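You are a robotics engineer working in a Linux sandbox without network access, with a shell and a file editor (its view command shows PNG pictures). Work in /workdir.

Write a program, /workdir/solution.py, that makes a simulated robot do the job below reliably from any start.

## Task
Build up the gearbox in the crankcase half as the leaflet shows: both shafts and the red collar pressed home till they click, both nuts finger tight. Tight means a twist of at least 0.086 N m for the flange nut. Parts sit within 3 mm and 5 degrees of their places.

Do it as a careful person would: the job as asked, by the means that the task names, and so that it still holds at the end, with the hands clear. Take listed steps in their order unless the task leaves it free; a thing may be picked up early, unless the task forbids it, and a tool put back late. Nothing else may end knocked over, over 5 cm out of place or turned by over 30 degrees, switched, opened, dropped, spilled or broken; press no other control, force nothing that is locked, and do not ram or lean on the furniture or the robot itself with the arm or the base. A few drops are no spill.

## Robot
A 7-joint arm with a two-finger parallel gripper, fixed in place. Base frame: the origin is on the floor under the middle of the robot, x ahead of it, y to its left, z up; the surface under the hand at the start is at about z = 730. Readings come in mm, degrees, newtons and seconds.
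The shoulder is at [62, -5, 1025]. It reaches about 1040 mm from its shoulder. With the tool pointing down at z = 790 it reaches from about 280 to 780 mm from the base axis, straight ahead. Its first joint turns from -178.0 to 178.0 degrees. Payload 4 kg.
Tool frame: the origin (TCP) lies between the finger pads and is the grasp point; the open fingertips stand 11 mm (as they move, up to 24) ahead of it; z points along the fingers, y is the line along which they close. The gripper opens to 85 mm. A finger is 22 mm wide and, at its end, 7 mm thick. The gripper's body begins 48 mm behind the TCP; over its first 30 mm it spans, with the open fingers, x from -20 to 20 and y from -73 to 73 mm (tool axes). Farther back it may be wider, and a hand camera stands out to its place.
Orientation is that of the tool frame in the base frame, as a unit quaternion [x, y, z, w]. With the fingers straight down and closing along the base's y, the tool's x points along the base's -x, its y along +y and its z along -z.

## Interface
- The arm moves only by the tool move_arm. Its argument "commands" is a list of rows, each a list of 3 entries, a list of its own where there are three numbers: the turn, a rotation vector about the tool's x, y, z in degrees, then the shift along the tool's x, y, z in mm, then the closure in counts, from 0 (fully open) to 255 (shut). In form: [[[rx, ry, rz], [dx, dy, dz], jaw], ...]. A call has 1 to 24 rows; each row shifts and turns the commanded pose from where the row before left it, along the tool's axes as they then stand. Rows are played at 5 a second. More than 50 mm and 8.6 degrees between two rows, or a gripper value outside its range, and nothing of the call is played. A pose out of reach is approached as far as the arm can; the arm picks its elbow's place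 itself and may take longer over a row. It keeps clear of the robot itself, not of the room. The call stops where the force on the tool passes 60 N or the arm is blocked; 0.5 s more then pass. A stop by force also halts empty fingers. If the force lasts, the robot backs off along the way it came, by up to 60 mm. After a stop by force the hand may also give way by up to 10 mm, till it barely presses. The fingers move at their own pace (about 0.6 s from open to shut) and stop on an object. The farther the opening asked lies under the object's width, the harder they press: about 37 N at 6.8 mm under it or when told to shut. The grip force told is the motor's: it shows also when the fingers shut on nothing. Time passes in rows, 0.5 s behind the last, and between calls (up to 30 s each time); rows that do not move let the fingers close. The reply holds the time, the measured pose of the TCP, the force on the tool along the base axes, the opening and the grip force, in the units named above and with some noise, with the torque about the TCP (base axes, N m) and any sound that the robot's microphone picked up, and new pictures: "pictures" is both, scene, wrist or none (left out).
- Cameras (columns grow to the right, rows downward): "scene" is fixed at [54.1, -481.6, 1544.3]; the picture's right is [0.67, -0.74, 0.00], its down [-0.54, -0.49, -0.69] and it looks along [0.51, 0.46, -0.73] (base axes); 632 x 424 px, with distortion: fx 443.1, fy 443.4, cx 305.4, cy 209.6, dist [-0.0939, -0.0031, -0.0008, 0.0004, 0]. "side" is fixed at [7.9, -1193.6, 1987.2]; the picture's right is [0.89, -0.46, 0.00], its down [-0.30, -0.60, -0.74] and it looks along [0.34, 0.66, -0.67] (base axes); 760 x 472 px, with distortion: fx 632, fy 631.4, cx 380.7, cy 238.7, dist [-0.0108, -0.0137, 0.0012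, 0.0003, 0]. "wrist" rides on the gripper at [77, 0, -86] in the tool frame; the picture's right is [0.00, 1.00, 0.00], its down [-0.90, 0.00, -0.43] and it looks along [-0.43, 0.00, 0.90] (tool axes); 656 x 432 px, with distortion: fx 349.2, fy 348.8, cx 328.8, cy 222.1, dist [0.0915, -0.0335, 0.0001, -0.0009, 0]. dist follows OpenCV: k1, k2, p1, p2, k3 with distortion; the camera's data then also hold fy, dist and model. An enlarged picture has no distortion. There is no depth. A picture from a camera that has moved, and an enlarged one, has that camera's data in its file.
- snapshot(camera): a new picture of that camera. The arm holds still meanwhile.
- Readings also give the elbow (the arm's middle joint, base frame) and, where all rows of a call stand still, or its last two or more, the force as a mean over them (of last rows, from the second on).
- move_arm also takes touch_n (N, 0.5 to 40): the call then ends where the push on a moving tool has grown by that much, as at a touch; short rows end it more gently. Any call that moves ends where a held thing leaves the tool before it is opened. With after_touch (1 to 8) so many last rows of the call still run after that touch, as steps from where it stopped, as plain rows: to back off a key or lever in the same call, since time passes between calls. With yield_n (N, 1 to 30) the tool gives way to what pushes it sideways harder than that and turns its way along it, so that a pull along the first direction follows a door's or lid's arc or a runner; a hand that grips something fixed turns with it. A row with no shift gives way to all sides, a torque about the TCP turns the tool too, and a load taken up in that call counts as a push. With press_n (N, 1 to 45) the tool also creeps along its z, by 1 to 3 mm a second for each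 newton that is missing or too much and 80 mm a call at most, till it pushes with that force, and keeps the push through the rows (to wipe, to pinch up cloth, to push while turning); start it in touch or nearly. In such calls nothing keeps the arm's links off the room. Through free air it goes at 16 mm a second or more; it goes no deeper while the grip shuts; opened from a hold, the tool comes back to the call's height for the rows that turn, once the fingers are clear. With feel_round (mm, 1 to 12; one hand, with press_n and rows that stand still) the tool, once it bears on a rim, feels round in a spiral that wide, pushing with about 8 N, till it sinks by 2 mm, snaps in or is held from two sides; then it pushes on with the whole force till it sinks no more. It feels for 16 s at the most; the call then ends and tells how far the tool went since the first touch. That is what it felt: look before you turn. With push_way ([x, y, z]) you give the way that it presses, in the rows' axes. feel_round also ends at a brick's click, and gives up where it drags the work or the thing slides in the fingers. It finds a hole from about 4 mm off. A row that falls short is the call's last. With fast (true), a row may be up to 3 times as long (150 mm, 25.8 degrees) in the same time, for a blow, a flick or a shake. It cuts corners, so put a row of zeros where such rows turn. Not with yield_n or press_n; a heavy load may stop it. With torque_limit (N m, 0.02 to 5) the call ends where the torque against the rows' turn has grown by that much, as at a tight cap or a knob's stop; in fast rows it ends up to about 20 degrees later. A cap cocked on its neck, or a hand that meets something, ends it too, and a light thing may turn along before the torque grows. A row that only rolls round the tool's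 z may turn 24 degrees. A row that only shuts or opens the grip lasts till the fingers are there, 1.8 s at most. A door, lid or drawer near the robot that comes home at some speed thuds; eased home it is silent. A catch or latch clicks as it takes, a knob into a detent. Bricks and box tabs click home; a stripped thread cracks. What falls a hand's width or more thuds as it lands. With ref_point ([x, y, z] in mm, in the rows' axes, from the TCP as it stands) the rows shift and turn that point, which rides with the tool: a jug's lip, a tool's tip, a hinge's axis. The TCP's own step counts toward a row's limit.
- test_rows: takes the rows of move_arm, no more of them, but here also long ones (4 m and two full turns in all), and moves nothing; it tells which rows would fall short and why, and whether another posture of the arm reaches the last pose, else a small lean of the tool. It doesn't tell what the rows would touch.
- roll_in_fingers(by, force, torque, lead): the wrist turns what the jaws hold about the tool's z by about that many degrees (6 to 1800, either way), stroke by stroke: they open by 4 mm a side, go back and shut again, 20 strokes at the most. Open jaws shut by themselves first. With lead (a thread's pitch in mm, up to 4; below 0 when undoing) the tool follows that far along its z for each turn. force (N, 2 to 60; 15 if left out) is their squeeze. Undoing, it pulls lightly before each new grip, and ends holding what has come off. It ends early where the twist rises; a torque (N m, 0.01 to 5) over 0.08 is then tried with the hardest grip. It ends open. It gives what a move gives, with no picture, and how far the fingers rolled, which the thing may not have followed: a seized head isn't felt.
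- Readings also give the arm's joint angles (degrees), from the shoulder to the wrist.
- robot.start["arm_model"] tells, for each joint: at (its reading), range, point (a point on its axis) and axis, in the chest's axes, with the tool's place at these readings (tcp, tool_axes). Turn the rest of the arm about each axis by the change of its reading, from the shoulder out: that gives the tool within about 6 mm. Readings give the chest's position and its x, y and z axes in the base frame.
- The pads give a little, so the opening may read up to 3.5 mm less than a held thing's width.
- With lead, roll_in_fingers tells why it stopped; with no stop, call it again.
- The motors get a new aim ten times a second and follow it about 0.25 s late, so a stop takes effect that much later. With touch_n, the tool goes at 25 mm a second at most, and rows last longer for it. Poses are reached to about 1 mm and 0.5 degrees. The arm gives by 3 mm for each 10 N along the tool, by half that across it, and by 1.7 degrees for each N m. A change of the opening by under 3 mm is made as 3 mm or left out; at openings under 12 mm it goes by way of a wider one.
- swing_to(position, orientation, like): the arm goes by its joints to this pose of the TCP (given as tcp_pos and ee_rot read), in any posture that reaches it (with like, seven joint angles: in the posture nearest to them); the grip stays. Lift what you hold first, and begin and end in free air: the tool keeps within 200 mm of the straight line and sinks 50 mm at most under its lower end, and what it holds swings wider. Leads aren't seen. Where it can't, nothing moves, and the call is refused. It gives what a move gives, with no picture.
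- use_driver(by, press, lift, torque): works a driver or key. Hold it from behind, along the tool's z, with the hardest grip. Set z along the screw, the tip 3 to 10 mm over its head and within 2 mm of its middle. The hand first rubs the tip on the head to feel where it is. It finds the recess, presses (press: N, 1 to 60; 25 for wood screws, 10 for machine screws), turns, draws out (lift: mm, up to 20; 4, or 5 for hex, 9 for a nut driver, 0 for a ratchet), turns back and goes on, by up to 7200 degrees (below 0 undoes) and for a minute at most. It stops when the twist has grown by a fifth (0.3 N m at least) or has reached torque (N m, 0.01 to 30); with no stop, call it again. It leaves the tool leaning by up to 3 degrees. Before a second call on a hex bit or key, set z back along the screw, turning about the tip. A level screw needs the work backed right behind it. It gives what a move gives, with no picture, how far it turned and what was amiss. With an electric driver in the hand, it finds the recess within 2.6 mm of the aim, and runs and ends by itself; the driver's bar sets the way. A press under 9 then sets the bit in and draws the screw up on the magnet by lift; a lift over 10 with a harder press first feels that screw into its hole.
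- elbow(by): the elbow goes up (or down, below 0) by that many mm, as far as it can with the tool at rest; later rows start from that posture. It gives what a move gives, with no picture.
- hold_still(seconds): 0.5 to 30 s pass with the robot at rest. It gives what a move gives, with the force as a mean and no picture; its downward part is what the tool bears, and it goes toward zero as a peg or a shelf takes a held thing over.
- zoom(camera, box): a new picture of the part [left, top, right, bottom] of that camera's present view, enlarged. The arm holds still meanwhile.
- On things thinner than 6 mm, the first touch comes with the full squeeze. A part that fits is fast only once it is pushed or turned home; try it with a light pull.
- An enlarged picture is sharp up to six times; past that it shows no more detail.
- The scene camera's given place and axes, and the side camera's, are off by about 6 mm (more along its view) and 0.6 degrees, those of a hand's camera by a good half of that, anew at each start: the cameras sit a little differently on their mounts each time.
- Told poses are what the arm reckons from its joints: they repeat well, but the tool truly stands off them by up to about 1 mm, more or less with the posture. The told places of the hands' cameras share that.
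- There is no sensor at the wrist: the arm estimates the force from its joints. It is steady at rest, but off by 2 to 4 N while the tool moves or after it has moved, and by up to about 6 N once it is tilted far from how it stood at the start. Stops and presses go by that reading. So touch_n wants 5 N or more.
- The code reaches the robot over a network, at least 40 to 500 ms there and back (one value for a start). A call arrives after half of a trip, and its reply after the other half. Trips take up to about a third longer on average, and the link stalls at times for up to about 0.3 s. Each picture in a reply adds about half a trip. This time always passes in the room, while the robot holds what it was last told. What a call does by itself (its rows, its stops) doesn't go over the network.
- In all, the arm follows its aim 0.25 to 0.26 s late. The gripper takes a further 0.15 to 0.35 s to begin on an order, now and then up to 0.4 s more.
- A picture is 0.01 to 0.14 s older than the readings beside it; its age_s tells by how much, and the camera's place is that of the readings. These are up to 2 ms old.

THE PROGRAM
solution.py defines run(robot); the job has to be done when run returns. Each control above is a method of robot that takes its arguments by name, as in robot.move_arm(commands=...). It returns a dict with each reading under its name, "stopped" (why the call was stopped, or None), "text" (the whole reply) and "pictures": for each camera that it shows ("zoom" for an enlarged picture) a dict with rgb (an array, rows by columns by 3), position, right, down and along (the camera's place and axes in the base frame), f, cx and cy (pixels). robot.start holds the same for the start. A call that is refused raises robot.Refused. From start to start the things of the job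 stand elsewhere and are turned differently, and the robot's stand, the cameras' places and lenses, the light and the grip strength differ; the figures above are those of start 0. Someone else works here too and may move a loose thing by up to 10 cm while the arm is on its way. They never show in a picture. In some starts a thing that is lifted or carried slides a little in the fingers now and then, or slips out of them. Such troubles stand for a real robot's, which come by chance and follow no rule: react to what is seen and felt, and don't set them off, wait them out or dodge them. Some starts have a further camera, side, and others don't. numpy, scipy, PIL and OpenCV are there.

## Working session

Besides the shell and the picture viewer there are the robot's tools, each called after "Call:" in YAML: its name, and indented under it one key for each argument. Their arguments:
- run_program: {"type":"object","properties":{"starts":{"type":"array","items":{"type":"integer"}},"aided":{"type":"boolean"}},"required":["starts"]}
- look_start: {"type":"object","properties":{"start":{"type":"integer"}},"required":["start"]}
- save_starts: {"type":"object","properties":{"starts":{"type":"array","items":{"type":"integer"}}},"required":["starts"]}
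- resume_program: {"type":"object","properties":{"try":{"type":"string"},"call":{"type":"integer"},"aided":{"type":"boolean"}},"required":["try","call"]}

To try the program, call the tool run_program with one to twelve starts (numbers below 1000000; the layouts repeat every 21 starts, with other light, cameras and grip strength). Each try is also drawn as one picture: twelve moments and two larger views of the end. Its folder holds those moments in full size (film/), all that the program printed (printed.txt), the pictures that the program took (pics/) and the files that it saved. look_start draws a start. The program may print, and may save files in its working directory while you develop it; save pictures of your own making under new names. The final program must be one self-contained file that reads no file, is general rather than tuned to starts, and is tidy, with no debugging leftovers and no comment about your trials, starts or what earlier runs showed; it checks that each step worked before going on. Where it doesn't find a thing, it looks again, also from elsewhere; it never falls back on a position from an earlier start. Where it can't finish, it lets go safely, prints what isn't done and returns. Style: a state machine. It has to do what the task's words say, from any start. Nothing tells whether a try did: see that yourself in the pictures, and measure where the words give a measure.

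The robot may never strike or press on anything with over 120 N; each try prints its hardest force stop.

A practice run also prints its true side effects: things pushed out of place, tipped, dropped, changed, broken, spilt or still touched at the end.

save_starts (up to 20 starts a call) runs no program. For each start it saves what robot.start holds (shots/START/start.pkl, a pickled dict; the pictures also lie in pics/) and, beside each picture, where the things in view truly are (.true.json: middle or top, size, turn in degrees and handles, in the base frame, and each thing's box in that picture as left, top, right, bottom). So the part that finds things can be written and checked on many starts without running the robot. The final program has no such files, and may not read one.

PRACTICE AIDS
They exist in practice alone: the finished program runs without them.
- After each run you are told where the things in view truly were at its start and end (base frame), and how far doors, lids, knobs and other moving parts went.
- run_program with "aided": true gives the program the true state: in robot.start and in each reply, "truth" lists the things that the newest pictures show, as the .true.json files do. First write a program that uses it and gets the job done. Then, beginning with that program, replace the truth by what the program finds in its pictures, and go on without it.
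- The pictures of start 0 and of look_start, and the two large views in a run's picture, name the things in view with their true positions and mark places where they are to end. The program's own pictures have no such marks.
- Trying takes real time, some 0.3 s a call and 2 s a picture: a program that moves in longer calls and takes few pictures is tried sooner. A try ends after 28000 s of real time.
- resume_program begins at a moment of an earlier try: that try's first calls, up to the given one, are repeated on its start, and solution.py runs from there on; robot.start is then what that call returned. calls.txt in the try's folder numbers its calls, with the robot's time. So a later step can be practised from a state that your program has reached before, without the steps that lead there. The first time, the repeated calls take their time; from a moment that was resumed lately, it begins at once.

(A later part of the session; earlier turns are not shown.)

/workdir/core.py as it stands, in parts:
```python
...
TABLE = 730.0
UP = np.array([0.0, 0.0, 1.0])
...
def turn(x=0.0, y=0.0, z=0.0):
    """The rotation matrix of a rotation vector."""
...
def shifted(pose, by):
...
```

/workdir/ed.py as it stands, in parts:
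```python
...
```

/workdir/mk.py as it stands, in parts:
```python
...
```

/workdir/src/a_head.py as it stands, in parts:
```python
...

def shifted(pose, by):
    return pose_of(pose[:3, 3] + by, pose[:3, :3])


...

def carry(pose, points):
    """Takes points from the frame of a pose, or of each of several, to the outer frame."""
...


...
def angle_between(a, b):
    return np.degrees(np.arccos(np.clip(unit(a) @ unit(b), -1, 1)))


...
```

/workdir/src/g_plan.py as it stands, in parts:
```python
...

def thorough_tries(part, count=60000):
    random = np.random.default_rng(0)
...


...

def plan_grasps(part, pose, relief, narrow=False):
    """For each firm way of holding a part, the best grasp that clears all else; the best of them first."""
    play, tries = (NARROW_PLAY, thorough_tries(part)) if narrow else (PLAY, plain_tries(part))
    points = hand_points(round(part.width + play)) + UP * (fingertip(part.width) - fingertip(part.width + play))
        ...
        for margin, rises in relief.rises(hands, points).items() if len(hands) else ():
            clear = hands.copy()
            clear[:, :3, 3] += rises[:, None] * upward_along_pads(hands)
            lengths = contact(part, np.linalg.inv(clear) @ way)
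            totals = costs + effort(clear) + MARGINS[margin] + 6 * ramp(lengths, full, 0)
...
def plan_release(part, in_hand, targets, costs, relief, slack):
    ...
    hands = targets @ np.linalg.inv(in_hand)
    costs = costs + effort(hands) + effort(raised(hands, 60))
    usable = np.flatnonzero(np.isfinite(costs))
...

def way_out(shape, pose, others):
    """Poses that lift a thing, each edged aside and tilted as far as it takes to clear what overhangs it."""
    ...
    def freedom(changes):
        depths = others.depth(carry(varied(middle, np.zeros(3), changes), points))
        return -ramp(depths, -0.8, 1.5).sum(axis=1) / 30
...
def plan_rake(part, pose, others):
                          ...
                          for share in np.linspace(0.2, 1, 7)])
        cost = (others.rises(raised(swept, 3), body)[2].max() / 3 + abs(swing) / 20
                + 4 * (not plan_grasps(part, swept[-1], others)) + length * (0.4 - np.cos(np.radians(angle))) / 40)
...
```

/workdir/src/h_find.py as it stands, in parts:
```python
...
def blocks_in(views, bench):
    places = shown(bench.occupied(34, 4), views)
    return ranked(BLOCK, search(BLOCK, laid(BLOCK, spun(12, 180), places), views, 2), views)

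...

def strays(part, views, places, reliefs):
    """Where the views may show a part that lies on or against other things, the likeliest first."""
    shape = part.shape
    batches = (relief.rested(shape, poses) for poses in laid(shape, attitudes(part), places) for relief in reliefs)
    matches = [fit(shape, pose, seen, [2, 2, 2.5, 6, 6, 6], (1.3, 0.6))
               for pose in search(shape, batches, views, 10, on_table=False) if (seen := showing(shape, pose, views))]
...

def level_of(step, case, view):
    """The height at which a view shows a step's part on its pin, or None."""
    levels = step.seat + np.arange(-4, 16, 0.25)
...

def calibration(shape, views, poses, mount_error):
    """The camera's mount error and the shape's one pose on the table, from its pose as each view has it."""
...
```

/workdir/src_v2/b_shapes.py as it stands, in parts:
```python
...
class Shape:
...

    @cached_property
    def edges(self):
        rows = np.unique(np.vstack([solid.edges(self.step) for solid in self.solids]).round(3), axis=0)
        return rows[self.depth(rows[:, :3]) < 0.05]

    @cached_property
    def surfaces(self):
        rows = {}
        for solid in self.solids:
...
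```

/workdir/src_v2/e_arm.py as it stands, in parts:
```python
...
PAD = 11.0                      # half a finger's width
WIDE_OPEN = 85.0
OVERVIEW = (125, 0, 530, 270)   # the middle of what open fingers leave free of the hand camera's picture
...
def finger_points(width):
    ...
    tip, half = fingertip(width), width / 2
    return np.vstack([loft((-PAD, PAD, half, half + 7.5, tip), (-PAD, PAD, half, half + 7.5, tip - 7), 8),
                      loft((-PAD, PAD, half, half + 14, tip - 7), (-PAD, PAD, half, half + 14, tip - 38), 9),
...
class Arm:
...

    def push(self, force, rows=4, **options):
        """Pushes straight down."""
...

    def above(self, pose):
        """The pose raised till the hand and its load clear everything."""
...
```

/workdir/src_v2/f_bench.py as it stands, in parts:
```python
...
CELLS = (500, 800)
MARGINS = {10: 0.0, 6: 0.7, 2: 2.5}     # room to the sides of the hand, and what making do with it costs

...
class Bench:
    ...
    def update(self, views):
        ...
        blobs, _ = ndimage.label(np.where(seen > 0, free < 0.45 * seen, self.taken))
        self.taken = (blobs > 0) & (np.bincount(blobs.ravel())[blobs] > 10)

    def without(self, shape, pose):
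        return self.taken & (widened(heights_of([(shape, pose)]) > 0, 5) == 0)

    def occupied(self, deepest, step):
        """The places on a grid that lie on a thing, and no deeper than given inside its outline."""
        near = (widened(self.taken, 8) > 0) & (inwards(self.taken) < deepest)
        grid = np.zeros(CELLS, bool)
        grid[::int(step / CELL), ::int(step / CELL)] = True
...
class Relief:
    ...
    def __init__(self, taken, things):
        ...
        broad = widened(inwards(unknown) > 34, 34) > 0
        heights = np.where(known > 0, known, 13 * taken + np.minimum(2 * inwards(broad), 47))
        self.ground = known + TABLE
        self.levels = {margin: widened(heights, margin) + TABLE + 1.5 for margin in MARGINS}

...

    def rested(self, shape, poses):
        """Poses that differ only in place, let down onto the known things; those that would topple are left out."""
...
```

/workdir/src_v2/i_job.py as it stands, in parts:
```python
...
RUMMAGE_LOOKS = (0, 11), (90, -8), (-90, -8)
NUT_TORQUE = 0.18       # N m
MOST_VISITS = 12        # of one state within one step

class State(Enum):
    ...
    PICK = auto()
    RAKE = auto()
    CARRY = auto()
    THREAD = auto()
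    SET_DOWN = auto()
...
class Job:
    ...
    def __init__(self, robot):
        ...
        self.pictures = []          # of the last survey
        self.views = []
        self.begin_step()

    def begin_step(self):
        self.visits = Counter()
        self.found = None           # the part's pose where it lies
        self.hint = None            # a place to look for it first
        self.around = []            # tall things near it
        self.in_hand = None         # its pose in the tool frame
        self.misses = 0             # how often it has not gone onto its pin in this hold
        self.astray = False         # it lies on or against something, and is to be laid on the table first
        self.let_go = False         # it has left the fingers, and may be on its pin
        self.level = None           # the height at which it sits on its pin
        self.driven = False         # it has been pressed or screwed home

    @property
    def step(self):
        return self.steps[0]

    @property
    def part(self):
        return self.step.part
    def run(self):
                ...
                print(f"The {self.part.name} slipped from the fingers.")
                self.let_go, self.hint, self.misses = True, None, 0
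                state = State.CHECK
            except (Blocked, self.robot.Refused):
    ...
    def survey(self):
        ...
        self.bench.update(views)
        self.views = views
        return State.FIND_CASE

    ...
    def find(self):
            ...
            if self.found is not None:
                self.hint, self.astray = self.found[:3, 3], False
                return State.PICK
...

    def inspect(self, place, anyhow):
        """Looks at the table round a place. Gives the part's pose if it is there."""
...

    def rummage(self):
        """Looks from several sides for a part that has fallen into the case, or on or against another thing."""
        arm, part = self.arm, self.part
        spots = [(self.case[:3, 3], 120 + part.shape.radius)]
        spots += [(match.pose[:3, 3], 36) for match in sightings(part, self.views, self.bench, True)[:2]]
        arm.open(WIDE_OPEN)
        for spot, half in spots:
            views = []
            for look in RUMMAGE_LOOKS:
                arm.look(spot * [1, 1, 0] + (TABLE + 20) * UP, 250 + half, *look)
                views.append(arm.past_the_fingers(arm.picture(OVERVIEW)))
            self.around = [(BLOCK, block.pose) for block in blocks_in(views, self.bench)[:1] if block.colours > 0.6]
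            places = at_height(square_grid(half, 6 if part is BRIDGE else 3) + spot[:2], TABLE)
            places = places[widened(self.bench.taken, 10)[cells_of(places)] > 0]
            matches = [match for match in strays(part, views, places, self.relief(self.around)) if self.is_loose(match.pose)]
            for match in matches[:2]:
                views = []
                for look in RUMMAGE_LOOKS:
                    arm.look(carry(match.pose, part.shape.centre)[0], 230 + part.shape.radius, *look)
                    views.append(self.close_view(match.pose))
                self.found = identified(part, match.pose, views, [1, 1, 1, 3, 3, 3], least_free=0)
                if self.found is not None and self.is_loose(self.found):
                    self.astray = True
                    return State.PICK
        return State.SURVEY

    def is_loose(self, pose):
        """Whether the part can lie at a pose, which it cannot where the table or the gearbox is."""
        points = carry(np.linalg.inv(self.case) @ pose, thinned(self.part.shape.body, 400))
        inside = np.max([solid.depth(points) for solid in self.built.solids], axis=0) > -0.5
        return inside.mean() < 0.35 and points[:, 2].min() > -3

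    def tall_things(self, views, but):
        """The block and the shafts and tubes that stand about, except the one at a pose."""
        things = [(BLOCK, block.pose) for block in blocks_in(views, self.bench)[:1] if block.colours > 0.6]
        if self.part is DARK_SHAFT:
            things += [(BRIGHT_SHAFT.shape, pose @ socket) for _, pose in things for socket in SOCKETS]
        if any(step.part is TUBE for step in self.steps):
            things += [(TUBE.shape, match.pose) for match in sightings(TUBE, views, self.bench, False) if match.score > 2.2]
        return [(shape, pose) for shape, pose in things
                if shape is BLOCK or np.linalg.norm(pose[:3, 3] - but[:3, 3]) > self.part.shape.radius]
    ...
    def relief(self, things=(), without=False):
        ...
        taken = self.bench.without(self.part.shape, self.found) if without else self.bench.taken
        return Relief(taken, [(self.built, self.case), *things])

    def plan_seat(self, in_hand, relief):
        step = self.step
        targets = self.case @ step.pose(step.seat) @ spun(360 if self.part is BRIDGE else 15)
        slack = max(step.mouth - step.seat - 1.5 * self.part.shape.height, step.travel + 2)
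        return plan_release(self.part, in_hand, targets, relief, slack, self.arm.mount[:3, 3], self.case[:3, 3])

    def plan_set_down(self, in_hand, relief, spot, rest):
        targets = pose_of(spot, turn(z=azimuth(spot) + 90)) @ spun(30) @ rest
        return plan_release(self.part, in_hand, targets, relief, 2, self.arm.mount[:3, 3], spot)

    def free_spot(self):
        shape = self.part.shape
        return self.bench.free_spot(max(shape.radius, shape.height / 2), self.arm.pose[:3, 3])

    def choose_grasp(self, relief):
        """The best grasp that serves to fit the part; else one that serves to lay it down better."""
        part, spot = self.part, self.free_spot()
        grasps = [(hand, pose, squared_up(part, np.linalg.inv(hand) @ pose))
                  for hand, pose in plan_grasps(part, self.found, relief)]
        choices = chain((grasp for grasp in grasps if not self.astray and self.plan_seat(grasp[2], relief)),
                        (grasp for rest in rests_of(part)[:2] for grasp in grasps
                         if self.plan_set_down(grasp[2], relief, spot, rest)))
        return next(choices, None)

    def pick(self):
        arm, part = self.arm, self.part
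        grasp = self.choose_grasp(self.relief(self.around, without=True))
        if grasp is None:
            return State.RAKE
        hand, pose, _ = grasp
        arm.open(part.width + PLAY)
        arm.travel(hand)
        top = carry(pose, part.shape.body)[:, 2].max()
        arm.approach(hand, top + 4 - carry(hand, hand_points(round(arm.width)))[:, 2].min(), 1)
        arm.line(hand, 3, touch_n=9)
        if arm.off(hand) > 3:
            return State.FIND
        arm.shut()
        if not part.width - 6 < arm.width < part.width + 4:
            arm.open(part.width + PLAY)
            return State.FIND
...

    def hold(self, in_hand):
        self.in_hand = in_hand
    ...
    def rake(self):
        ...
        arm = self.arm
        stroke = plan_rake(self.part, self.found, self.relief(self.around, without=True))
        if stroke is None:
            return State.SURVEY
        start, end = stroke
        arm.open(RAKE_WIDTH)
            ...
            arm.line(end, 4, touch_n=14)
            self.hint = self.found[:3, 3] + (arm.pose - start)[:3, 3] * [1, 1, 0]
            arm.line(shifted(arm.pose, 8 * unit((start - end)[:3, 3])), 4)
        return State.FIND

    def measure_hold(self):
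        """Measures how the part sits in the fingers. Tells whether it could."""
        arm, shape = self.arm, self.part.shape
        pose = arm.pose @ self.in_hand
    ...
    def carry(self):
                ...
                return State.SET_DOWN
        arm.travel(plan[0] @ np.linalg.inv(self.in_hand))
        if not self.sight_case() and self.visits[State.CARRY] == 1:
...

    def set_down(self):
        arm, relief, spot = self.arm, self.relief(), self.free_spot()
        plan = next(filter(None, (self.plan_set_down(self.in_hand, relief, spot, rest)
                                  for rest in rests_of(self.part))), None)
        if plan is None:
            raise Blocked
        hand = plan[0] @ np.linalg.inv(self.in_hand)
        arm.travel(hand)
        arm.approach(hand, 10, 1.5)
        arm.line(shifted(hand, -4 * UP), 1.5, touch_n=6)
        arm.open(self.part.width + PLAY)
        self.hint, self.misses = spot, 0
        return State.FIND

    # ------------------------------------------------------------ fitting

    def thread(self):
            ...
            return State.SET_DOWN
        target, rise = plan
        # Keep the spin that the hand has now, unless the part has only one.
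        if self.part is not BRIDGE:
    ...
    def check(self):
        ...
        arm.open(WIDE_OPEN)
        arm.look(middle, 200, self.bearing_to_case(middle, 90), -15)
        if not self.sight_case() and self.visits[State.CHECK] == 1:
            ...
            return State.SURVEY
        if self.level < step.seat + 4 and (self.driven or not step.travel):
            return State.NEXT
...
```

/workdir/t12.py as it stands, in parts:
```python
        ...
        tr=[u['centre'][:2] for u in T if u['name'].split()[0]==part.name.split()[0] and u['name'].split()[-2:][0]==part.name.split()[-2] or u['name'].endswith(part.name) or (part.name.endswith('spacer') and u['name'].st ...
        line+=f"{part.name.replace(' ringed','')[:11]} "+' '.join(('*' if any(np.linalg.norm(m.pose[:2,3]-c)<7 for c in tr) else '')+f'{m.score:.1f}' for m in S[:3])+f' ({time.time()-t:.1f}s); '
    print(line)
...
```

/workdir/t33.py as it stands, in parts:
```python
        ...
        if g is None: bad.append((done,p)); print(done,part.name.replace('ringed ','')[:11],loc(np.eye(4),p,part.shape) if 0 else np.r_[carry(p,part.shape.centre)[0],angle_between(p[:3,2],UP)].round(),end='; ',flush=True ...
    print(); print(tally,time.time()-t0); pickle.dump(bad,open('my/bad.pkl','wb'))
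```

```bash
cd /workdir && cat replay.py && python3 - <<'E'
from ed import *
sub('src/f_bench.py','''        self.taken = (blobs > 0) & (np.bincount(blobs.ravel())[blobs] > 10)
''','''        self.taken = (blobs > 0) & (np.bincount(blobs.ravel())[blobs] > 10)

    def beyond_the_edge(self):
        """The cells just outside the table, where nothing is in the hand's way."""
        areas, _ = ndimage.label(inwards(~self.taken) > 5)
        widest = areas == np.argmax(np.bincount(areas.ravel())[1:]) + 1
        table = cv2.fillConvexPoly(np.zeros(CELLS, np.uint8), cv2.convexHull(cv2.findNonZero(widest.astype(np.uint8))), 1)
        return (table == 0) & (inwards(table == 0) < 80)
''')
E
python3 mk.py; cat > t34.py <<'E'
from t17 import *
ims=[]
for run in sys.argv[1:]:
    a,case=cached_job(run); L=getlog(run)['log']; views=[]
    for i,e in enumerate(L[:22]):
        if e[0]=='zoom' and e[1]['box'] in ([0,0,405,270],[251,0,656,270]):
            a.pose=tcp(last_reading(L,i)); a.width=85; views.append(a.past_the_fingers(zoom(e)))
    B=Bench(); B.update(views); t=time.time(); v=B.beyond_the_edge()
    im=np.dstack([B.taken*200,B.taken*200,B.taken*200]).astype(np.uint8); im[v&B.taken]=(60,60,220); ims.append(np.ascontiguousarray(im[::-1,::-1]))
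mont(ims,2,'a',0.7)
E
python3 t34.py 017_start16 017_start1 017_start7 017_start13
```

```text
"""dev: run the current code against a recorded log, as long as the kinds of calls agree"""
from rl import *
class End(BaseException): pass
class Replay:
    class Refused(Exception): pass
    def __init__(self,run,upto=10**9):
        self.L=getlog(run)['log']; self.i=0; self.upto=upto; self.start=dict(self.L[0][2]); self.start['pictures']={'wrist':dict(self.start['pictures']['wrist'],rgb=np.zeros((432,656,3),np.uint8))}
    def __getattr__(self,name):
        def call(**kw):
            self.i+=1
            if self.i>=min(len(self.L),self.upto) or self.L[self.i][0]!=name: raise End(f'{self.i} {name}')
            e=self.L[self.i]
            if 'refused' in e[2]: raise self.Refused(e[2]['refused'])
            return dict(e[2],pictures={'zoom':zoom(e)}) if name=='zoom' else e[2]
        return call
```

View /workdir/my/a.png

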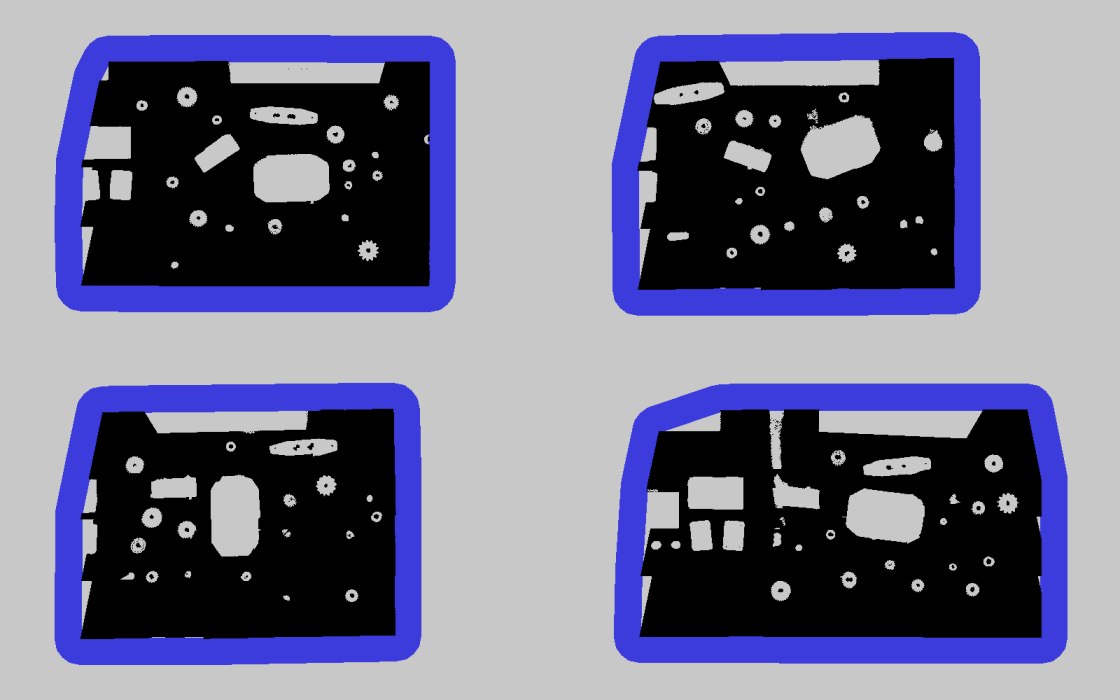

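```bash
cd /workdir && python3 - <<'E'
from ed import *
between('src/f_bench.py','    def beyond_the_edge(self):','    def without(','''    def off_the_table(self):
        """The cells just beyond the table's right and near edges, where nothing is in the hand's way."""
        areas, _ = ndimage.label(inwards(~self.taken) > 5)
        widest = np.uint8(areas == np.argmax(np.bincount(areas.ravel())[1:]) + 1)
        outside = cv2.fillConvexPoly(widest, cv2.convexHull(cv2.findNonZero(widest)), 1) == 0
        right, near, _, _ = cv2.boundingRect(widest)
        rows, columns = np.indices(CELLS)
        return outside & (inwards(outside) < 80) & ((rows < near + 10) | (columns < right + 10))

''')
sub('src/h_find.py','laid(BLOCK, spun(12, 180), places), views, 2)','laid(BLOCK, spun(6, 180), places), views, 4)')
sub('src/i_job.py','return Relief(taken, [(self.built, self.case), *things])','return Relief(taken & ~self.bench.off_the_table(), [(self.built, self.case), *things])')
E
python3 mk.py; cat t26.py
```

```text
from t14 import *
ims=[]
for run in ('017_start7','017_start19'):
    j,r=job_at(run,30)
    print([(m.pose[:2,3].round(),round(m.edges,2),round(m.colours,2)) for m in blocks_in(j.views,j.bench)])
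    print([(m.pose[:2,3].round(),round(m.edges,2),round(m.colours,2)) for m in sightings(DARK_SHAFT,j.views,j.bench,False)])
    b=blocks_in(j.views,j.bench)[0].pose
    vs=sorted(j.views,key=lambda v:-v.shows(BLOCK.body,b).mean())[:2]
    for v in vs: ims.append(draw(v,BLOCK,b))
    ims.append(cv2.cvtColor(cv2.resize(255*j.bench.taken[::-1,::-1].astype(np.uint8),(656,437)),cv2.COLOR_GRAY2RGB))
L=getlog('017_start13')['log']; ims+= [zoom(L[i])['rgb'] for i in range(658,671) if L[i][0]=='zoom'][:3]
L=getlog('017_start1')['log']; ims+= [zoom(L[i])['rgb'] for i in (434,483,507)]
mont(ims,3,'a',0.7)
```

```bash
cd /workdir && python3 - <<'E'
from ed import *
s=open('src/f_bench.py').read()
i=s.index('    def rested(self, shape, poses):')
s=s[:i].rstrip()+'''


def rested(shape, poses, grounds, support):
    """Poses that differ only in place, let down onto each of some height maps; those that would topple are left out."""
    points = carry(poses, thinned(shape.body, 250))
    cells, heights = cells_of(points), points[..., 2] - TABLE
    sides = (points[0] - carry(poses[0], shape.centre))[:, :2] @ Circle(1).trace(1)[1].T > -3
    found, last = [], -FAR
    for ground in grounds:
        rises = (ground[cells] - heights).max(axis=1)
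        borne = support[cells] + 3 > heights + rises[:, None]
        found.append(raised(poses, rises)[(borne @ sides).all(axis=1) & (rises > last + 1)])
        last = rises
    return np.vstack(found)
'''
s=s.replace('        self.ground = known + TABLE\n','')
open('src/f_bench.py','w').write(s)
sub('src/h_find.py','''def strays(part, views, places, reliefs):
    """Where the views may show a part that lies on or against other things, the likeliest first."""
    shape = part.shape
    batches = (relief.rested(shape, poses) for poses in laid(shape, attitudes(part), places) for relief in reliefs)
''','''def strays(part, views, places, grounds):
    """Where the views may show a part that lies on one of some height maps, the lowest first; the likeliest first."""
    shape, support = part.shape, widened(grounds[-1], 2)
    batches = (rested(shape, poses, grounds, support) for poses in laid(shape, attitudes(part), places))
''')
open('src/g_plan.py','a').write('''

def plan_drag(part, pose, relief, solid, random):
    """The start and end of a stroke in which the shut fingers bear on a part and slide it into the open, or None."""
    body, middle = carry(pose, thinned(part.shape.body, 400)), carry(pose, part.shape.centre)[0]
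    top = [*middle[:2], body[np.linalg.norm((body - middle)[:, :2], axis=1) < part.bore / 2 + 6, 2].max()]
    tries = list(product(range(0, 360, 10), (0, 10, 20, 30, -10, -20, -30)))
    hands = np.array([pose_of(top, hand_axes(bearing, pitch)) @ pose_of([np.sign(pitch) * PAD, 0, -fingertip(0)])
                      for bearing, pitch in tries])
    costs = effort(hands) + abs(abs(np.array(tries)[:, 1]) - 20) / 10
    points, strokes = np.vstack([hand_points(0) + way * UP * 0 for way in (0,)]), []
    for bearing in range(0, 360, 20):
        way, length = turn(z=bearing)[:, 0], 0
        while length < 36 and np.mean(solid(body + (length + 3) * way + 1.5 * UP) > 0.8) < 0.02:
            length += 3
        for length in {length, length // 2} if length > 4 else ():
            swept = [relief.rises(hands + pose_of(share * length * way) - np.eye(4), points)[2] for share in (0, 0.5, 1)]
            totals = costs + 5 * np.max(swept, axis=0)
            if totals.min() < 10:
                start = hands[np.argmin(totals)]
                end = shifted(pose, length * way)
                grasps = plan_grasps(part, end, relief) or plan_grasps(part, end, relief, narrow=True)
                cost = totals.min() + (grasps[0].cost if grasps else 30 - length / 4) + random.uniform(0, 3)
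                strokes.append((cost, start, shifted(start, (length + 2) * way)))
    return min(strokes, key=lambda stroke: stroke[0], default=None)
''')
E
python3 mk.py; cat > t35.py <<'E'
from t33 import *
none=np.zeros(CELLS,bool); rng=np.random.default_rng(0)
for done,p in pickle.load(open('my/bad.pkl','rb')):
    part=leaflet()[done].part; case=CASES[done%6]; pose=case@p; R=Relief(none,[(BUILT[done],case)]); t=time.time()
    s=plan_drag(part,pose,R,lambda pts:BUILT[done].depth(carry(np.linalg.inv(case),pts)),rng)
    print(done,part.name.replace('ringed ','')[:9],carry(p,part.shape.centre)[0,:2].round(),None if s is None else ('%.0f'%s[0],((s[2]-s[1])[:3,3]@case[:3,:3])[:2].round().tolist()),'%.0fs'%(time.time()-t),end='; ',flush=True)
E
python3 t35.py
```

```text
2 red brigh [-76. -29.] ('4', [31.0, -17.0]) 39s; 3 red dark  [ 53. -27.] ('5', [-9.0, -7.0]) 16s; 4 yellow br [-71.  29.] ('3', [17.0, 2.0]) 52s; 4 yellow br [-66.  30.] ('3', [18.0, 2.0]) 45s; 4 yellow br [ 62. -26.] ('33', [-1.0, -11.0]) 2s; 4 yellow br [-70.  27.] ('4', [34.0, 17.0]) 30s; 5 yellow da [-60.  30.] ('29', [10.0, 5.0]) 10s; 5 yellow da [-55.  25.] ('5', [11.0, 13.0]) 22s; 6 green bri [-66. -30.] ('5', [20.0, -4.0]) 16s; 6 green bri [67. 30.] ('15', [-17.0, 11.0]) 7s; 6 green bri [-66.  29.] ('5', [15.0, 2.0]) 17s; 7 green dar [-63. -30.] ('4', [21.0, -8.0]) 12s; 7 green dar [-59. -31.] ('5', [21.0, -8.0]) 23s; 8 blue brig [-52.  25.] ('6', [0.0, -11.0]) 25s; 8 blue brig [-58.  28.] ('8', [8.0, 2.0]) 19s; 8 blue brig [-59. -29.] ('6', [15.0, -8.0]) 13s; 11 distance  [-54. -17.] ('1', [-12.0, -30.0]) 17s; 11 distance  [-51.  17.] ('0', [1.0, 35.0]) 8s; 11 distance  [-64. -20.] ('1', [-1.0, -26.0]) 24s; 12 small spa [-62. -18.] None 1s; 12 small spa [72. 35.] ('8', [-14.0, 9.0]) 38s; 13 large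 spa [ 62. -13.] None 1s; 13 large spa [69. 24.] None 1s; 13 large spa [67. 40.] ('8', [-11.0, 4.0]) 11s; 13 large spa [-68.  38.] ('5', [6.0, 5.0]) 15s; 14 bearing b [-23.  52.] ('3', [12.0, 36.0]) 18s; 14 bearing b [-76.  41.] ('4', [-37.0, -7.0]) 31s; 15 oil seal [ 68. -38.] None 1s; 15 oil seal [ 69. -36.] None 1s; 16 flange nu [-89. -27.] None 1s; 16 flange nu [ 75. -28.] None 1s; 16 flange nu [-88.  20.] None 1s; 16 flange nu [79. 30.] None 1s; 17 flange nu [ 78. -38.] None 1s; 17 flange nu [58. 22.] None 1s; 17 flange nu [-89. -22.] None 1s; 19 red colla [ 86. -25.] None 0s; 19 red colla [ 87. -24.] None 0s; 
```

```bash
cd /workdir && python3 - <<'E'
from ed import *
s=open('src/g_plan.py').read()
s=s[:s.index('def plan_drag(')]+'''def bearing_hands(part, pose, random, count=4000):
    """Poses of the shut hand that bear on a part's top with the fingertips' lowest corner, and their costs."""
    body = carry(pose, part.shape.body)
    apart = np.linalg.norm((body - carry(pose, part.shape.centre))[:, :2], axis=1)
    near = apart < part.bore / 2 + 5 + 10 * (part is BRIDGE)
    spots = random.choice(body[near & (body[:, 2] > body[near, 2].max() - 0.5)], count)
    angles = np.column_stack([random.uniform(0, 360, count), random.normal(0, 20, (count, 2)) + [0, 180]])
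    hands = np.tile(np.eye(4), (count, 1, 1))
    hands[:, :3, :3] = Rotation.from_euler("ZYX", angles, degrees=True).as_matrix()
    corners = np.sign(-hands[:, 2, :3]) * [PAD, FINGER, fingertip(0)]
    hands[:, :3, 3] = spots - np.einsum("nij,nj->ni", hands[:, :3, :3], corners)
    return hands, effort(hands) + (angle_between(hands[:, :3, 2], -UP) / 25) ** 2


def plan_drag(part, pose, relief, depth_in_others, random):
    """The start and end of a stroke in which the shut fingers slide a part out of a corner, or None."""
    body, points = carry(pose, thinned(part.shape.body, 400)) + 1.5 * UP, hand_points(0)
    hands, costs = bearing_hands(part, pose, random)
    clear = np.flatnonzero((relief.rises(hands, points[::3])[2] < 1) & (costs < np.inf))[:300]
    hands, costs, strokes = hands[clear], costs[clear], []
    for bearing in range(0, 360, 20) if len(hands) else ():
        way, totals, ends = turn(z=bearing)[:, 0], costs, []
        for length in range(0, 45, 4):
            totals = np.maximum(totals, costs + 5 * relief.rises(moved(hands, length * way), points)[2])
            if totals.min() > 10 or np.mean(depth_in_others(body + length * way) > 0.8) > 0.02:
                break
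            ends.append((totals.min(), hands[np.argmin(totals)], length))
        for cost, start, length in ends[:0:-5]:
            grasps = plan_grasps(part, shifted(pose, length * way), relief, narrow=True, count=8000)
            cost += (grasps[0].cost if grasps else 30 - length / 4) + random.uniform(0, 3)
            strokes.append((cost, start, shifted(start, (length + 2) * way)))
    return min(strokes, key=lambda stroke: stroke[0], default=None)
'''
s=s.replace("def thorough_tries(part, count=60000):","def thorough_tries(part, count):").replace("narrow=False):","narrow=False, count=60000):").replace("thorough_tries(part))","thorough_tries(part, count))")
s=s.replace("raised(hands, 60)","shifted(hands, 60 * UP)").replace("raised(swept, 3)","shifted(swept, 3 * UP)").replace("moved(hands,","shifted(hands,")
s=s.replace('''            clear = hands.copy()
            clear[:, :3, 3] += rises[:, None] * upward_along_pads(hands)
''','''            clear = shifted(hands, rises[:, None] * upward_along_pads(hands))
''')
open('src/g_plan.py','w').write(s)
between('src/a_head.py','def shifted(pose, by):','def carry(','''def shifted(poses, by):
    poses = poses.copy()
    poses[..., :3, 3] += by
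    return poses


''')
sub('src/f_bench.py','raised(poses, rises)','shifted(poses, np.outer(rises, UP))')
sub('src/a_head.py','np.clip(unit(a) @ unit(b), -1, 1)','np.clip(unit(a) @ unit(b), -1, 1)')
sub('src/e_arm.py','WIDE_OPEN = 85.0','FINGER = 7.5                    # a finger\'s thickness at its end\nWIDE_OPEN = 85.0')
s=open('src/e_arm.py').read().replace('half + 7.5','half + FINGER'); open('src/e_arm.py','w').write(s)
E
grep -n "raised(" src/*.py; python3 mk.py; python3 t35.py
```

```text
2 red brigh [-76. -29.] ('4', [45.0, -7.0]) 8s; 3 red dark  [ 53. -27.] ('4', [-17.0, -5.0]) 3s; 4 yellow br [-71.  29.] ('3', [27.0, 13.0]) 6s; 4 yellow br [-66.  30.] ('2', [34.0, 4.0]) 6s; 4 yellow br [ 62. -26.] ('7', [-15.0, -16.0]) 4s; 4 yellow br [-70.  27.] ('3', [34.0, 17.0]) 5s; 5 yellow da [-60.  30.] ('29', [10.0, 1.0]) 3s; 5 yellow da [-55.  25.] ('4', [9.0, 10.0]) 5s; 6 green bri [-66. -30.] ('4', [45.0, -9.0]) 5s; 6 green bri [67. 30.] ('27', [-18.0, -3.0]) 3s; 6 green bri [-66.  29.] ('3', [30.0, 4.0]) 4s; 7 green dar [-63. -30.] ('3', [20.0, -8.0]) 5s; 7 green dar [-59. -31.] ('4', [20.0, -8.0]) 4s; 8 blue brig [-52.  25.] ('3', [4.0, 13.0]) 4s; 8 blue brig [-58.  28.] ('6', [12.0, 7.0]) 4s; 8 blue brig [-59. -29.] ('6', [16.0, -9.0]) 3s; 11 distance  [-54. -17.] ('1', [-23.0, -25.0]) 11s; 11 distance  [-51.  17.] ('0', [-21.0, 27.0]) 11s; 11 distance  [-64. -20.] ('1', [-1.0, -26.0]) 12s; 12 small spa [-62. -18.] ('6', [8.0, -25.0]) 3s; 12 small spa [72. 35.] ('8', [-8.0, 5.0]) 5s; 13 large spa [ 62. -13.] ('11', [-12.0, -19.0]) 3s; 13 large spa [69. 24.] ('5', [-10.0, 19.0]) 3s; 13 large spa [67. 40.] ('4', [-6.0, 0.0]) 6s; 13 large spa [-68.  38.] ('5', [8.0, 6.0]) 7s; 14 bearing b [-23.  52.] ('1', [-1.0, 46.0]) 13s; 14 bearing b [-76.  41.] ('1', [15.0, 44.0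]) 11s; 15 oil seal [ 68. -38.] ('27', [-25.0, -8.0]) 2s; 15 oil seal [ 69. -36.] ('6', [-32.0, -10.0]) 1s; 16 flange nu [-89. -27.] None 2s; 16 flange nu [ 75. -28.] None 0s; 16 flange nu [-88.  20.] None 0s; 16 flange nu [79. 30.] ('15', [-25.0, 17.0]) 1s; 17 flange nu [ 78. -38.] ('6', [-46.0, -6.0]) 4s; 17 flange nu [58. 22.] ('31', [-15.0, 10.0]) 3s; 17 flange nu [-89. -22.] None 0s; 19 red colla [ 86. -25.] ('17', [-36.0, -12.0]) 1s; 19 red colla [ 87. -24.] None 0s; 
```

```bash
cd /workdir && python3 - <<'E'
from ed import *
J='src/i_job.py'
sub(J,"MOST_VISITS = 12 ","CHECK_ANGLES = 90, 55   # between the camera's side and the case\nMOST_VISITS = 14 ")
sub(J,"    RAKE = auto()\n","    RAKE = auto()\n    DRAG = auto()\n")
sub(J,"        self.views = []\n        self.begin_step()","        self.views = []\n        self.random = np.random.default_rng(0)\n        self.begin_step()")
between(J,"        self.found = None           # the part's pose where it lies","    @property\n    def step(","""        self.found = None           # the part's pose where it lies
        self.hint = None            # a place to look for it first
        self.surveyed = False       # the table has been surveyed since the part was last moved
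        self.around = []            # tall things near it
        self.astray = False         # it is to be laid flat on the table before it is fitted
        self.in_hand = None         # its pose in the tool frame
        self.misses = 0             # how often it has not gone onto its pin in this hold
        self.let_go = False         # it has left the fingers, and may be on its pin
        self.threaded = False       # it was on its pin when it left them
        self.level = None           # the height at which it sits on its pin
        self.driven = False         # it has been pressed or screwed home

    def left_at(self, place):
        self.hint, self.surveyed, self.misses = place * [1, 1, 0] + TABLE * UP, False, 0

""")
sub(J,"""                self.let_go, self.hint, self.misses = True, None, 0
""","""                self.left_at(self.arm.pose[:3, 3])
                self.let_go, self.threaded = True, False
""")
sub(J,"        self.views = views\n        return State.FIND_CASE","        self.views, self.surveyed = views, True\n        return State.FIND_CASE")
between(J,"                self.hint, self.astray = self.found[:3, 3], False","    def inspect(","""                self.hint = self.found[:3, 3]
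                self.astray = self.found[2, 2] < 0.9 and self.part not in SHAFTS
                return State.PICK
        self.hint = None
        return State.RUMMAGE if self.surveyed else State.SURVEY

""")
between(J,"    def rummage(self):","    def tall_things(",'''    def rummage(self):
        """Looks from several sides for a part that has fallen into the case, or on or against another thing."""
        part = self.part
        spots = [(self.case[:3, 3], 120 + part.shape.radius)]
        spots += [(match.pose[:3, 3], 36) for match in sightings(part, self.views, self.bench, True)[:2]]
        self.arm.open(WIDE_OPEN)
        for spot, half in spots:
            views = self.look_round(spot * [1, 1, 0] + (TABLE + 20) * UP, 250 + half)
            self.around = self.block_in(views)
            places = at_height(square_grid(half, 6 if part is BRIDGE else 3) + spot[:2], TABLE)
            places = places[widened(self.bench.taken, 10)[cells_of(places)] > 0]
            grounds = [heights_of([(shape, self.case), *self.around]) for shape in (CASE, self.built)]
            grounds.append(np.maximum(grounds[-1], LOW * self.bench.taken))
            for match in [match for match in strays(part, views, places, grounds) if self.is_loose(match.pose)][:2]:
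                views = self.look_round(carry(match.pose, part.shape.centre)[0], 230 + part.shape.radius, match.pose)
                self.found = identified(part, match.pose, views, [1, 1, 1, 3, 3, 3], least_free=0)
                if self.found is not None and self.is_loose(self.found):
                    self.astray = True
                    return State.PICK
        return State.SURVEY

    def look_round(self, place, distance, pose=None):
        """Views of a place from three sides; close-ups if the part's pose there is given."""
        arm, views = self.arm, []
        for look in RUMMAGE_LOOKS:
            arm.look(place, distance, *look)
            view = arm.past_the_fingers(arm.picture(OVERVIEW)) if pose is None else self.close_view(pose)
            views.append(view.hide_behind(self.built, self.case))
        return views

    def depth_in_gearbox(self, points):
        return self.built.depth(carry(np.linalg.inv(self.case), points))

    def is_loose(self, pose):
        """Whether the part can lie at a pose, which it cannot where the table or the gearbox is."""
        points = carry(pose, thinned(self.part.shape.body, 400))
        return np.mean(self.depth_in_gearbox(points) > -0.3) < 0.45 and points[:, 2].min() > TABLE - 3

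    def block_in(self, views):
        return [(BLOCK, block.pose) for block in blocks_in(views, self.bench)[:1] if block.colours > 0.6]

''')
sub(J,"        things = [(BLOCK, block.pose) for block in blocks_in(views, self.bench)[:1] if block.colours > 0.6]\n","        things = self.block_in(views)\n")
between(J,"    def plan_seat(self, in_hand, relief):","    def hold(self, in_hand):",'''    def plan_seat(self, in_hand, relief):
        """How to let the part go on its pin, with the camera facing the case."""
        step = self.step
        targets = self.case @ step.pose(step.seat) @ spun(360 if self.part is BRIDGE else 15)
        ahead = self.arm.mount[:3, 3] + 180 * turn(y=-SIGHT_ANGLE)[:, 2]
        aside = np.linalg.norm((carry(targets @ np.linalg.inv(in_hand), ahead)[:, 0] - self.case[:3, 3])[:, :2], axis=1)
        slack = max(step.mouth - step.seat - 1.5 * self.part.shape.height, step.travel + 2)
        return plan_release(self.part, in_hand, targets, aside / 80, relief, slack)

    def free_spot(self):
        shape = self.part.shape
        return self.bench.free_spot(max(shape.radius, shape.height / 2), self.arm.pose[:3, 3])

    def choose_grasp(self, relief):
        """The best grasp that serves to fit the part; else the best that serves to lay it down."""
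        part, spot = self.part, self.free_spot()
        for narrow in (False, True):
            best, least = None, np.inf
            for grasp in plan_grasps(part, self.found, relief, narrow):
                in_hand = squared_up(part, grasp.hand, grasp.pose)
                if not (self.astray or narrow) and self.plan_seat(in_hand, relief):
                    return grasp
                release = grasp.cost < least and plan_set_down(part, in_hand, spot, relief)
                if release and grasp.cost + release.cost < least:
                    best, least = grasp, grasp.cost + release.cost
            if best:
                self.astray = True
                return best
        return None

    def pick(self):
        arm, part = self.arm, self.part
        self.let_go = False
        grasp = self.choose_grasp(self.relief(self.around, without=True))
        if grasp is None:
            return State.RAKE
        hand, pose = grasp.hand, grasp.pose
        arm.open(part.width + grasp.play)
        gap = carry(pose, part.shape.body)[:, 2].max() + 4 - carry(hand, hand_points(round(arm.width)))[:, 2].min()
        near = shifted(hand, gap * upward_along_pads(hand))
        arm.travel(near)
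        arm.approach(near, 0, 0.1 * grasp.play + 0.1)
        arm.line(hand, 3, touch_n=9)
        if arm.off(hand) > 3:
            arm.line(near, 5)
            return State.DRAG if self.astray and self.visits[State.PICK] % 2 == 0 else State.FIND
        arm.shut()
        if not part.width - 6 < arm.width < part.width + 4:
            arm.open(part.width + grasp.play)
            return State.FIND
        self.hold(squared_up(part, arm.pose, pose))
        if self.astray and not self.draw_out():
            arm.open(part.width + grasp.play)
            return State.DRAG
        self.bench.taken = self.bench.without(part.shape, self.found)
        return State.CARRY

    def draw_out(self):
        """Eases the held part out from between other things, or back if it is caught. Tells whether it came."""
        arm, start = self.arm, self.arm.pose
        path = way_out(self.part.shape, start @ self.in_hand, self.depth_in_gearbox)
        caught = arm.play(path @ np.linalg.inv(self.in_hand), touch_n=20) and arm.pose[2, 3] < start[2, 3] + 25
        if caught:
            arm.line(start, 3, touch_n=12)
        return not caught

''')
sub(J,"""        stroke = plan_rake(self.part, self.found, self.relief(self.around, without=True))
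        if stroke is None:
            return State.SURVEY
""","""        on_table = carry(self.found, self.part.shape.body)[:, 2].min() < TABLE + 4
        stroke = on_table and plan_rake(self.part, self.found, self.relief(self.around, without=True))
        if not stroke:
            return State.DRAG
""")
sub(J,"""            self.hint = self.found[:3, 3] + (arm.pose - start)[:3, 3] * [1, 1, 0]
            arm.line(shifted(arm.pose, 8 * unit((start - end)[:3, 3])), 4)
        return State.FIND
""","""            self.left_at((self.found + arm.pose - start)[:3, 3])
            arm.line(shifted(arm.pose, 8 * unit((start - end)[:3, 3])), 4)
        return State.FIND

    def drag(self):
        \"\"\"Slides a part that the fingers cannot get round into the open, with the shut fingers on its top.\"\"\"
        arm = self.arm
        stroke = plan_drag(self.part, self.found, self.relief(self.around, without=True), self.depth_in_gearbox,
                           self.random)
        if stroke is None:
            return State.SURVEY
        start, end = stroke
        arm.rise()
        arm.shut()
        arm.travel(start)
        arm.approach(start, 8, 0.7)
        arm.line(shifted(start, -3 * UP), 1.5, touch_n=6)
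        if arm.off(start) < 4:
            arm.push(DRAG_FORCE, rows=3)
            arm.line(shifted(arm.pose, (end - start)[:3, 3]), 2, **arm.downward(DRAG_FORCE))
        arm.rise()
        return State.FIND
""")
sub(J,"NUT_TORQUE = 0.18       # N m\n","DRAG_FORCE = 9\nNUT_TORQUE = 0.18       # N m\n")
sub(J,"arm.travel(plan[0] @ np.linalg.inv(self.in_hand))","arm.travel(plan.pose @ np.linalg.inv(self.in_hand))")
between(J,"    def set_down(self):","    # ------------------------------------------------------------ fitting","""    def set_down(self):
        arm, spot = self.arm, self.free_spot()
        plan = plan_set_down(self.part, self.in_hand, spot, self.relief())
        if plan is None:
            hand = shifted(arm.above(pose_of(spot, hand_axes(azimuth(spot)))), (TABLE + 1 - SAFE_HEIGHT) * UP)
        else:
            hand = shifted(plan.pose, plan.rise * UP) @ np.linalg.inv(self.in_hand)
        arm.travel(hand)
        arm.approach(hand, 12, 1.5)
        arm.line(shifted(hand, -3 * UP), 1.5, touch_n=6)
        arm.open(self.part.width + 2 * PLAY)
        self.left_at(spot)
        return State.FIND

""")
sub(J,"        target, rise = plan\n","        target, rise = plan.pose, plan.rise\n")
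sub(J,"""        self.misses = 0
        self.driven = arm.clicked
        self.let_go = True
""","""        self.left_at(arm.pose[:3, 3])
        self.let_go, self.threaded, self.driven = True, True, arm.clicked
""")
between(J,"        arm.look(middle, 200, self.bearing_to_case(middle, 90), -15)","        if self.level < step.seat + 4","""        for angle in CHECK_ANGLES:
            arm.look(middle, 200, self.bearing_to_case(middle, angle), -15)
            if not self.sight_case() and self.visits[State.CHECK] == 1:
                return State.SURVEY
            view = arm.view(arm.close_up(middle, min(shape.radius, 40) + shape.height / 4 + 12))
            self.level = level_of(step, self.case, view.hide_behind(self.built, self.case), self.threaded)
            if self.level is not None:
                break
        else:
            return State.FIND
""")
between('src/h_find.py','def level_of(','def calibration(','''def level_of(step, case, view, expected):
    """The height at which a view shows a step's part on its pin, or None."""
    levels = step.seat + np.arange(-4, 16, 0.25)
    shape = step.part.shape
    poses = case @ np.array([step.pose(level) for level in levels])
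    aspect = view.aspect(shape, case @ step.pose(step.seat + 3))
    edges = view.edge_score(aspect, poses, 0.35 * view.pixels_per_mm(poses[0, :3, 3]))
    colours = view.colour_score(aspect, poses)
    best = np.argmax(edges + colours)
    like_the_case = list(shape.surfaces) == ["grey"]
    least = 0.72 if like_the_case and not expected else 0.55
    return levels[best] if edges[best] > least and colours[best] > 0.6 else None


''')
between('src/e_arm.py','    def push(self, force','    def above(','''    def downward(self, force):
        """The options that make a move push straight down."""
        return {"press_n": force, "push_way": (-UP @ self.pose[:3, :3]).tolist()}

    def push(self, force, rows=4, **options):
        return self.play([], rest=rows, **self.downward(force), **options)

''')
sub('src/f_bench.py',"13 * taken","(LOW + 1) * taken")
sub('src/f_bench.py',"MARGINS = {","LOW = 12.0                              # the height of small loose things\nMARGINS = {")
G='src/g_plan.py'
sub(G,"def way_out(shape, pose, others):","def way_out(shape, pose, depth_in_others):")
sub(G,"depths = others.depth(","depths = depth_in_others(")
sub(G,"    return min(strokes, key=lambda stroke: stroke[0], default=None)\n","    return min(strokes, key=lambda stroke: stroke[0])[1:] if strokes else None\n")
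sub('dev_trace.py',"def level_of(step, case, view):\n    l = _level_of(step, case, view)","def level_of(step, case, view, expected):\n    l = _level_of(step, case, view, expected)")
E
python3 mk.py; cat > t36.py <<'E'
"""dev: way out and looseness on synthetic drops"""
from t33 import *
out=[]; t0=time.time(); loose=[]
for done,p in pickle.load(open('my/drops.pkl','rb')):
    part=leaflet()[done].part; B=BUILT[done]; pts=thinned(part.shape.body,600)
    loose.append((round(np.mean(B.depth(carry(shifted(p,-.7*UP),pts))>-0.3),2),done))
    v=max(B.depth(carry(shifted(p,UP*z),pts)).max() for z in range(3,40,3))
    if v>1:
        t=time.time(); path=way_out(part.shape,p,B.depth); w=max(B.depth(carry(q,pts)).max() for q in path)
        rest=max(B.depth(carry(shifted(path[-1],UP*z),pts)).max() for z in range(0,90,3))
        print(done,carry(p,part.shape.centre)[0].round(),'%.1f>%.1f then %.1f tilt %.0f %.0fs;'%(v,w,rest,angle_between(path[-1][:3,2],p[:3,2]),time.time()-t),end=' ',flush=True)
print(sorted(loose)[-8:])
for done,s in enumerate(leaflet()):
    if done in(10,16): print(np.mean(BUILT[done+1].depth(carry(shifted(s.pose(s.seat),[.7,0,.7]),thinned(s.part.shape.body,400)))>-0.3))
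E
python3 t36.py
```

```text
5 [-50. -29.  25.] 1.9>1.9 then -0.7 tilt 26 1s; 5 [-55.  25.  25.] 1.9>1.7 then -0.8 tilt 33 1s; 5 [-50. -31.  25.] 2.0>-0.4 then -6.6 tilt 2 0s; 5 [ 29. -45.  29.] 2.5>0.4 then -5.5 tilt 20 0s; 5 [-5. 44. 29.] 2.0>0.2 then -6.8 tilt 6 0s; 6 [-14. -38.  25.] 1.8>-0.6 then -7.7 tilt 2 0s; 6 [-4. 41. 27.] 2.0>0.1 then -4.2 tilt 8 0s; 6 [-16.  38.  25.] 1.8>-0.1 then -7.3 tilt 1 0s; 7 [-18. -43.  28.] 1.1>-0.8 then -0.4 tilt 2 0s; 7 [ 2. 40. 27.] 2.5>0.4 then -3.9 tilt 21 1s; 7 [-17.  37.  30.] 2.0>0.8 then -9.1 tilt 10 1s; 7 [-55.  14.  35.] 2.0>-0.6 then -7.7 tilt 7 0s; 7 [-10.  38.  33.] 1.9>1.1 then -2.2 tilt 1 1s; 8 [-52.  25.  25.] 1.9>1.9 then 1.8 tilt 17 1s; 8 [ 46. -43.  28.] 1.9>1.8 then -2.2 tilt 5 0s; 9 [ 45. -40.  20.] 2.0>0.5 then -4.0 tilt 12 1s; 9 [-5. 40. 20.] 1.7>0.6 then 2.0 tilt 4 1s; 9 [-7. 38. 20.] 1.8>-0.4 then 1.9 tilt 3 0s; 11 [-51.  17.  41.] 1.4>0.2 then 0.6 tilt 4 1s; 11 [ 21.  -5. 102.] 5.2>6.8 then -7.2 tilt 24 1s; 15 [ 23. -40.  18.] 2.0>0.1 then -3.5 tilt 8 0s; 18 [  3. -40.  39.] 1.7>-0.4 then -0.9 tilt 4 1s; [(np.float64(0.39), 15), (np.float64(0.4), 15), (np.float64(0.41), 15), (np.float64(0.42), 15), (np.float64(0.42), 15), (np.float64(0.42), 15), (np.float64(0.42), 15), (np.float64(0.42), 15)]
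0.5925
0.7175
```

```bash
cd /workdir && python3 - <<'E'
from ed import *
sub('src/b_shapes.py','''    @cached_property
    def edges(self):''','''    @cached_property
    def core(self):
        """Points well inside the thing."""
        points = np.random.default_rng(0).uniform(self.body.min(axis=0), self.body.max(axis=0), (3000, 3))
        return points[self.depth(points) > 0.6]

    @cached_property
    def edges(self):''')
sub('src/i_job.py','''        points = carry(pose, thinned(self.part.shape.body, 400))
        return np.mean(self.depth_in_gearbox(points) > -0.3) < 0.45 and points[:, 2].min() > TABLE - 3
''','''        points = carry(pose, self.part.shape.core)
        return np.mean(self.depth_in_gearbox(points) > 0) < 0.35 and points[:, 2].min() > TABLE - 3
''')
E
python3 mk.py; cat > t37.py <<'E'
"""dev: surveys of recorded runs against the truth"""
from t17 import *
from t12 import truth
import resource
for run in sys.argv[1:]:
    n=int(run.split('start')[1])%21; T=truth(n); t=time.time(); j,r=job_at(run,30); line=''
    for part in dict.fromkeys(s.part for s in leaflet()):
        S=sightings(part,j.views,j.bench,False)
        tr=[u['centre'][:2] for u in T if u['name'].split()[0]==part.name.split()[0] and u['name'].split()[-2:][0]==part.name.split()[-2] or u['name'].endswith(part.name) or (part.name.endswith('spacer') and u['name'].startswith(part.name.split()[0]))]
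        ok=[any(np.linalg.norm(m.pose[:2,3]-c)<7 for c in tr) for m in S[:3]]
        if not ok or (tr and not ok[0]): line+=f"{part.name.replace(' ringed','')[:11]} "+' '.join(('*' if o else '')+f'{m.score:.1f}' for m,o in zip(S,ok))+'; '
    print(run,'case',j.case is not None,line,'%.0fs'%(time.time()-t),resource.getrusage(0).ru_maxrss//1000,flush=True)
E
python3 t37.py 017_start7 017_start19 017_start13 017_start16 017_start1 017_start3 016_start2 016_start9 2>&1 | grep -v "^end"
```

```text
017_start7 case True  27s 280
017_start19 case True red bright  2.5 *2.2 1.1; green brigh 2.5 *2.5;  28s 309
017_start13 case True  30s 309
017_start16 case True  29s 309
017_start1 case True  25s 309
017_start3 case True  30s 309
016_start2 case True  30s 309
016_start9 case True  31s 309
```

```bash
cd /workdir && cat > dev_drop.py <<'E'
_carry, _thread, _finish, _start = Job.carry, Job.thread, Job.finish, Job.start
def start_with_mode(self):
    self.dice = np.random.default_rng(int(abs(self.robot.start['pictures']['wrist']['f']) * 1000) + DROP_SEED)
    self.mode = DROP_MODE(self.dice)
    note('MODE', self.mode)
    if self.mode == 'table':
        S = self.steps
        self.steps = [S[0], S[1], S[10], S[12], S[16], S[13], S[19], S[17], S[15], S[14]]
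    return _start(self)
def skip(self):
    self.steps.pop(0); self.begin_step()
    return State.FIND if self.steps else State.FINISH
def carry_with_drops(self):
    if self.visits[State.CARRY] == 1 and (self.mode == 'table' or self.dice.random() < DROP_RATE(self.part)):
        plan = self.plan_seat(self.in_hand, self.relief())
        if plan is not None:
            if self.mode == 'table':
                spot = self.bench.free_spot(60, self.arm.pose[:3, 3])
                self.arm.travel(pose_of(spot, hand_axes(azimuth(spot) + self.dice.uniform(-60, 60), self.dice.uniform(10, 45))))
                if self.part is not BRIDGE:
                    self.arm.line(shifted(self.arm.pose, -UP * self.dice.uniform(40, 110)), 30)
            else:
                x, y = self.dice.uniform(-85, 85), self.dice.choice([-1, 1]) * self.dice.uniform(25, 50)
                self.arm.travel(shifted(plan.pose, self.case[:3, :3] @ [x - self.step.x, y, 0]) @ np.linalg.inv(self.in_hand))
            note('DROP', self.part.name)
            self.arm.open(self.part.width + 15)
            self.arm.play([], rest=8)
            raise Slipped
    return _carry(self)
def thread_or_skip(self):
    if self.mode == 'table' and self.part not in (*SHAFTS, TUBE):
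        note('READY', float(angle_between(self.in_hand[:3, 2], -UP)))
        self.set_down()
        return skip(self)
    return _thread(self)
def finish_or_skip(self):
    if self.mode == 'table' and self.steps:
        note('GAVE_UP')
        if self.arm.load is not None: self.set_down()
        return skip(self)
    return _finish(self)
Job.carry, Job.thread, Job.finish, Job.start = carry_with_drops, thread_or_skip, finish_or_skip, start_with_mode
MOST_VISITS = 7
DROP_SEED = 2
def DROP_MODE(dice): return 'table'
def DROP_RATE(part): return 0.35
E
python3 mk.py dev_drop.py dev_trace.py dev_log.py && python3 -c "import solution"
```

```text
(no output)
```

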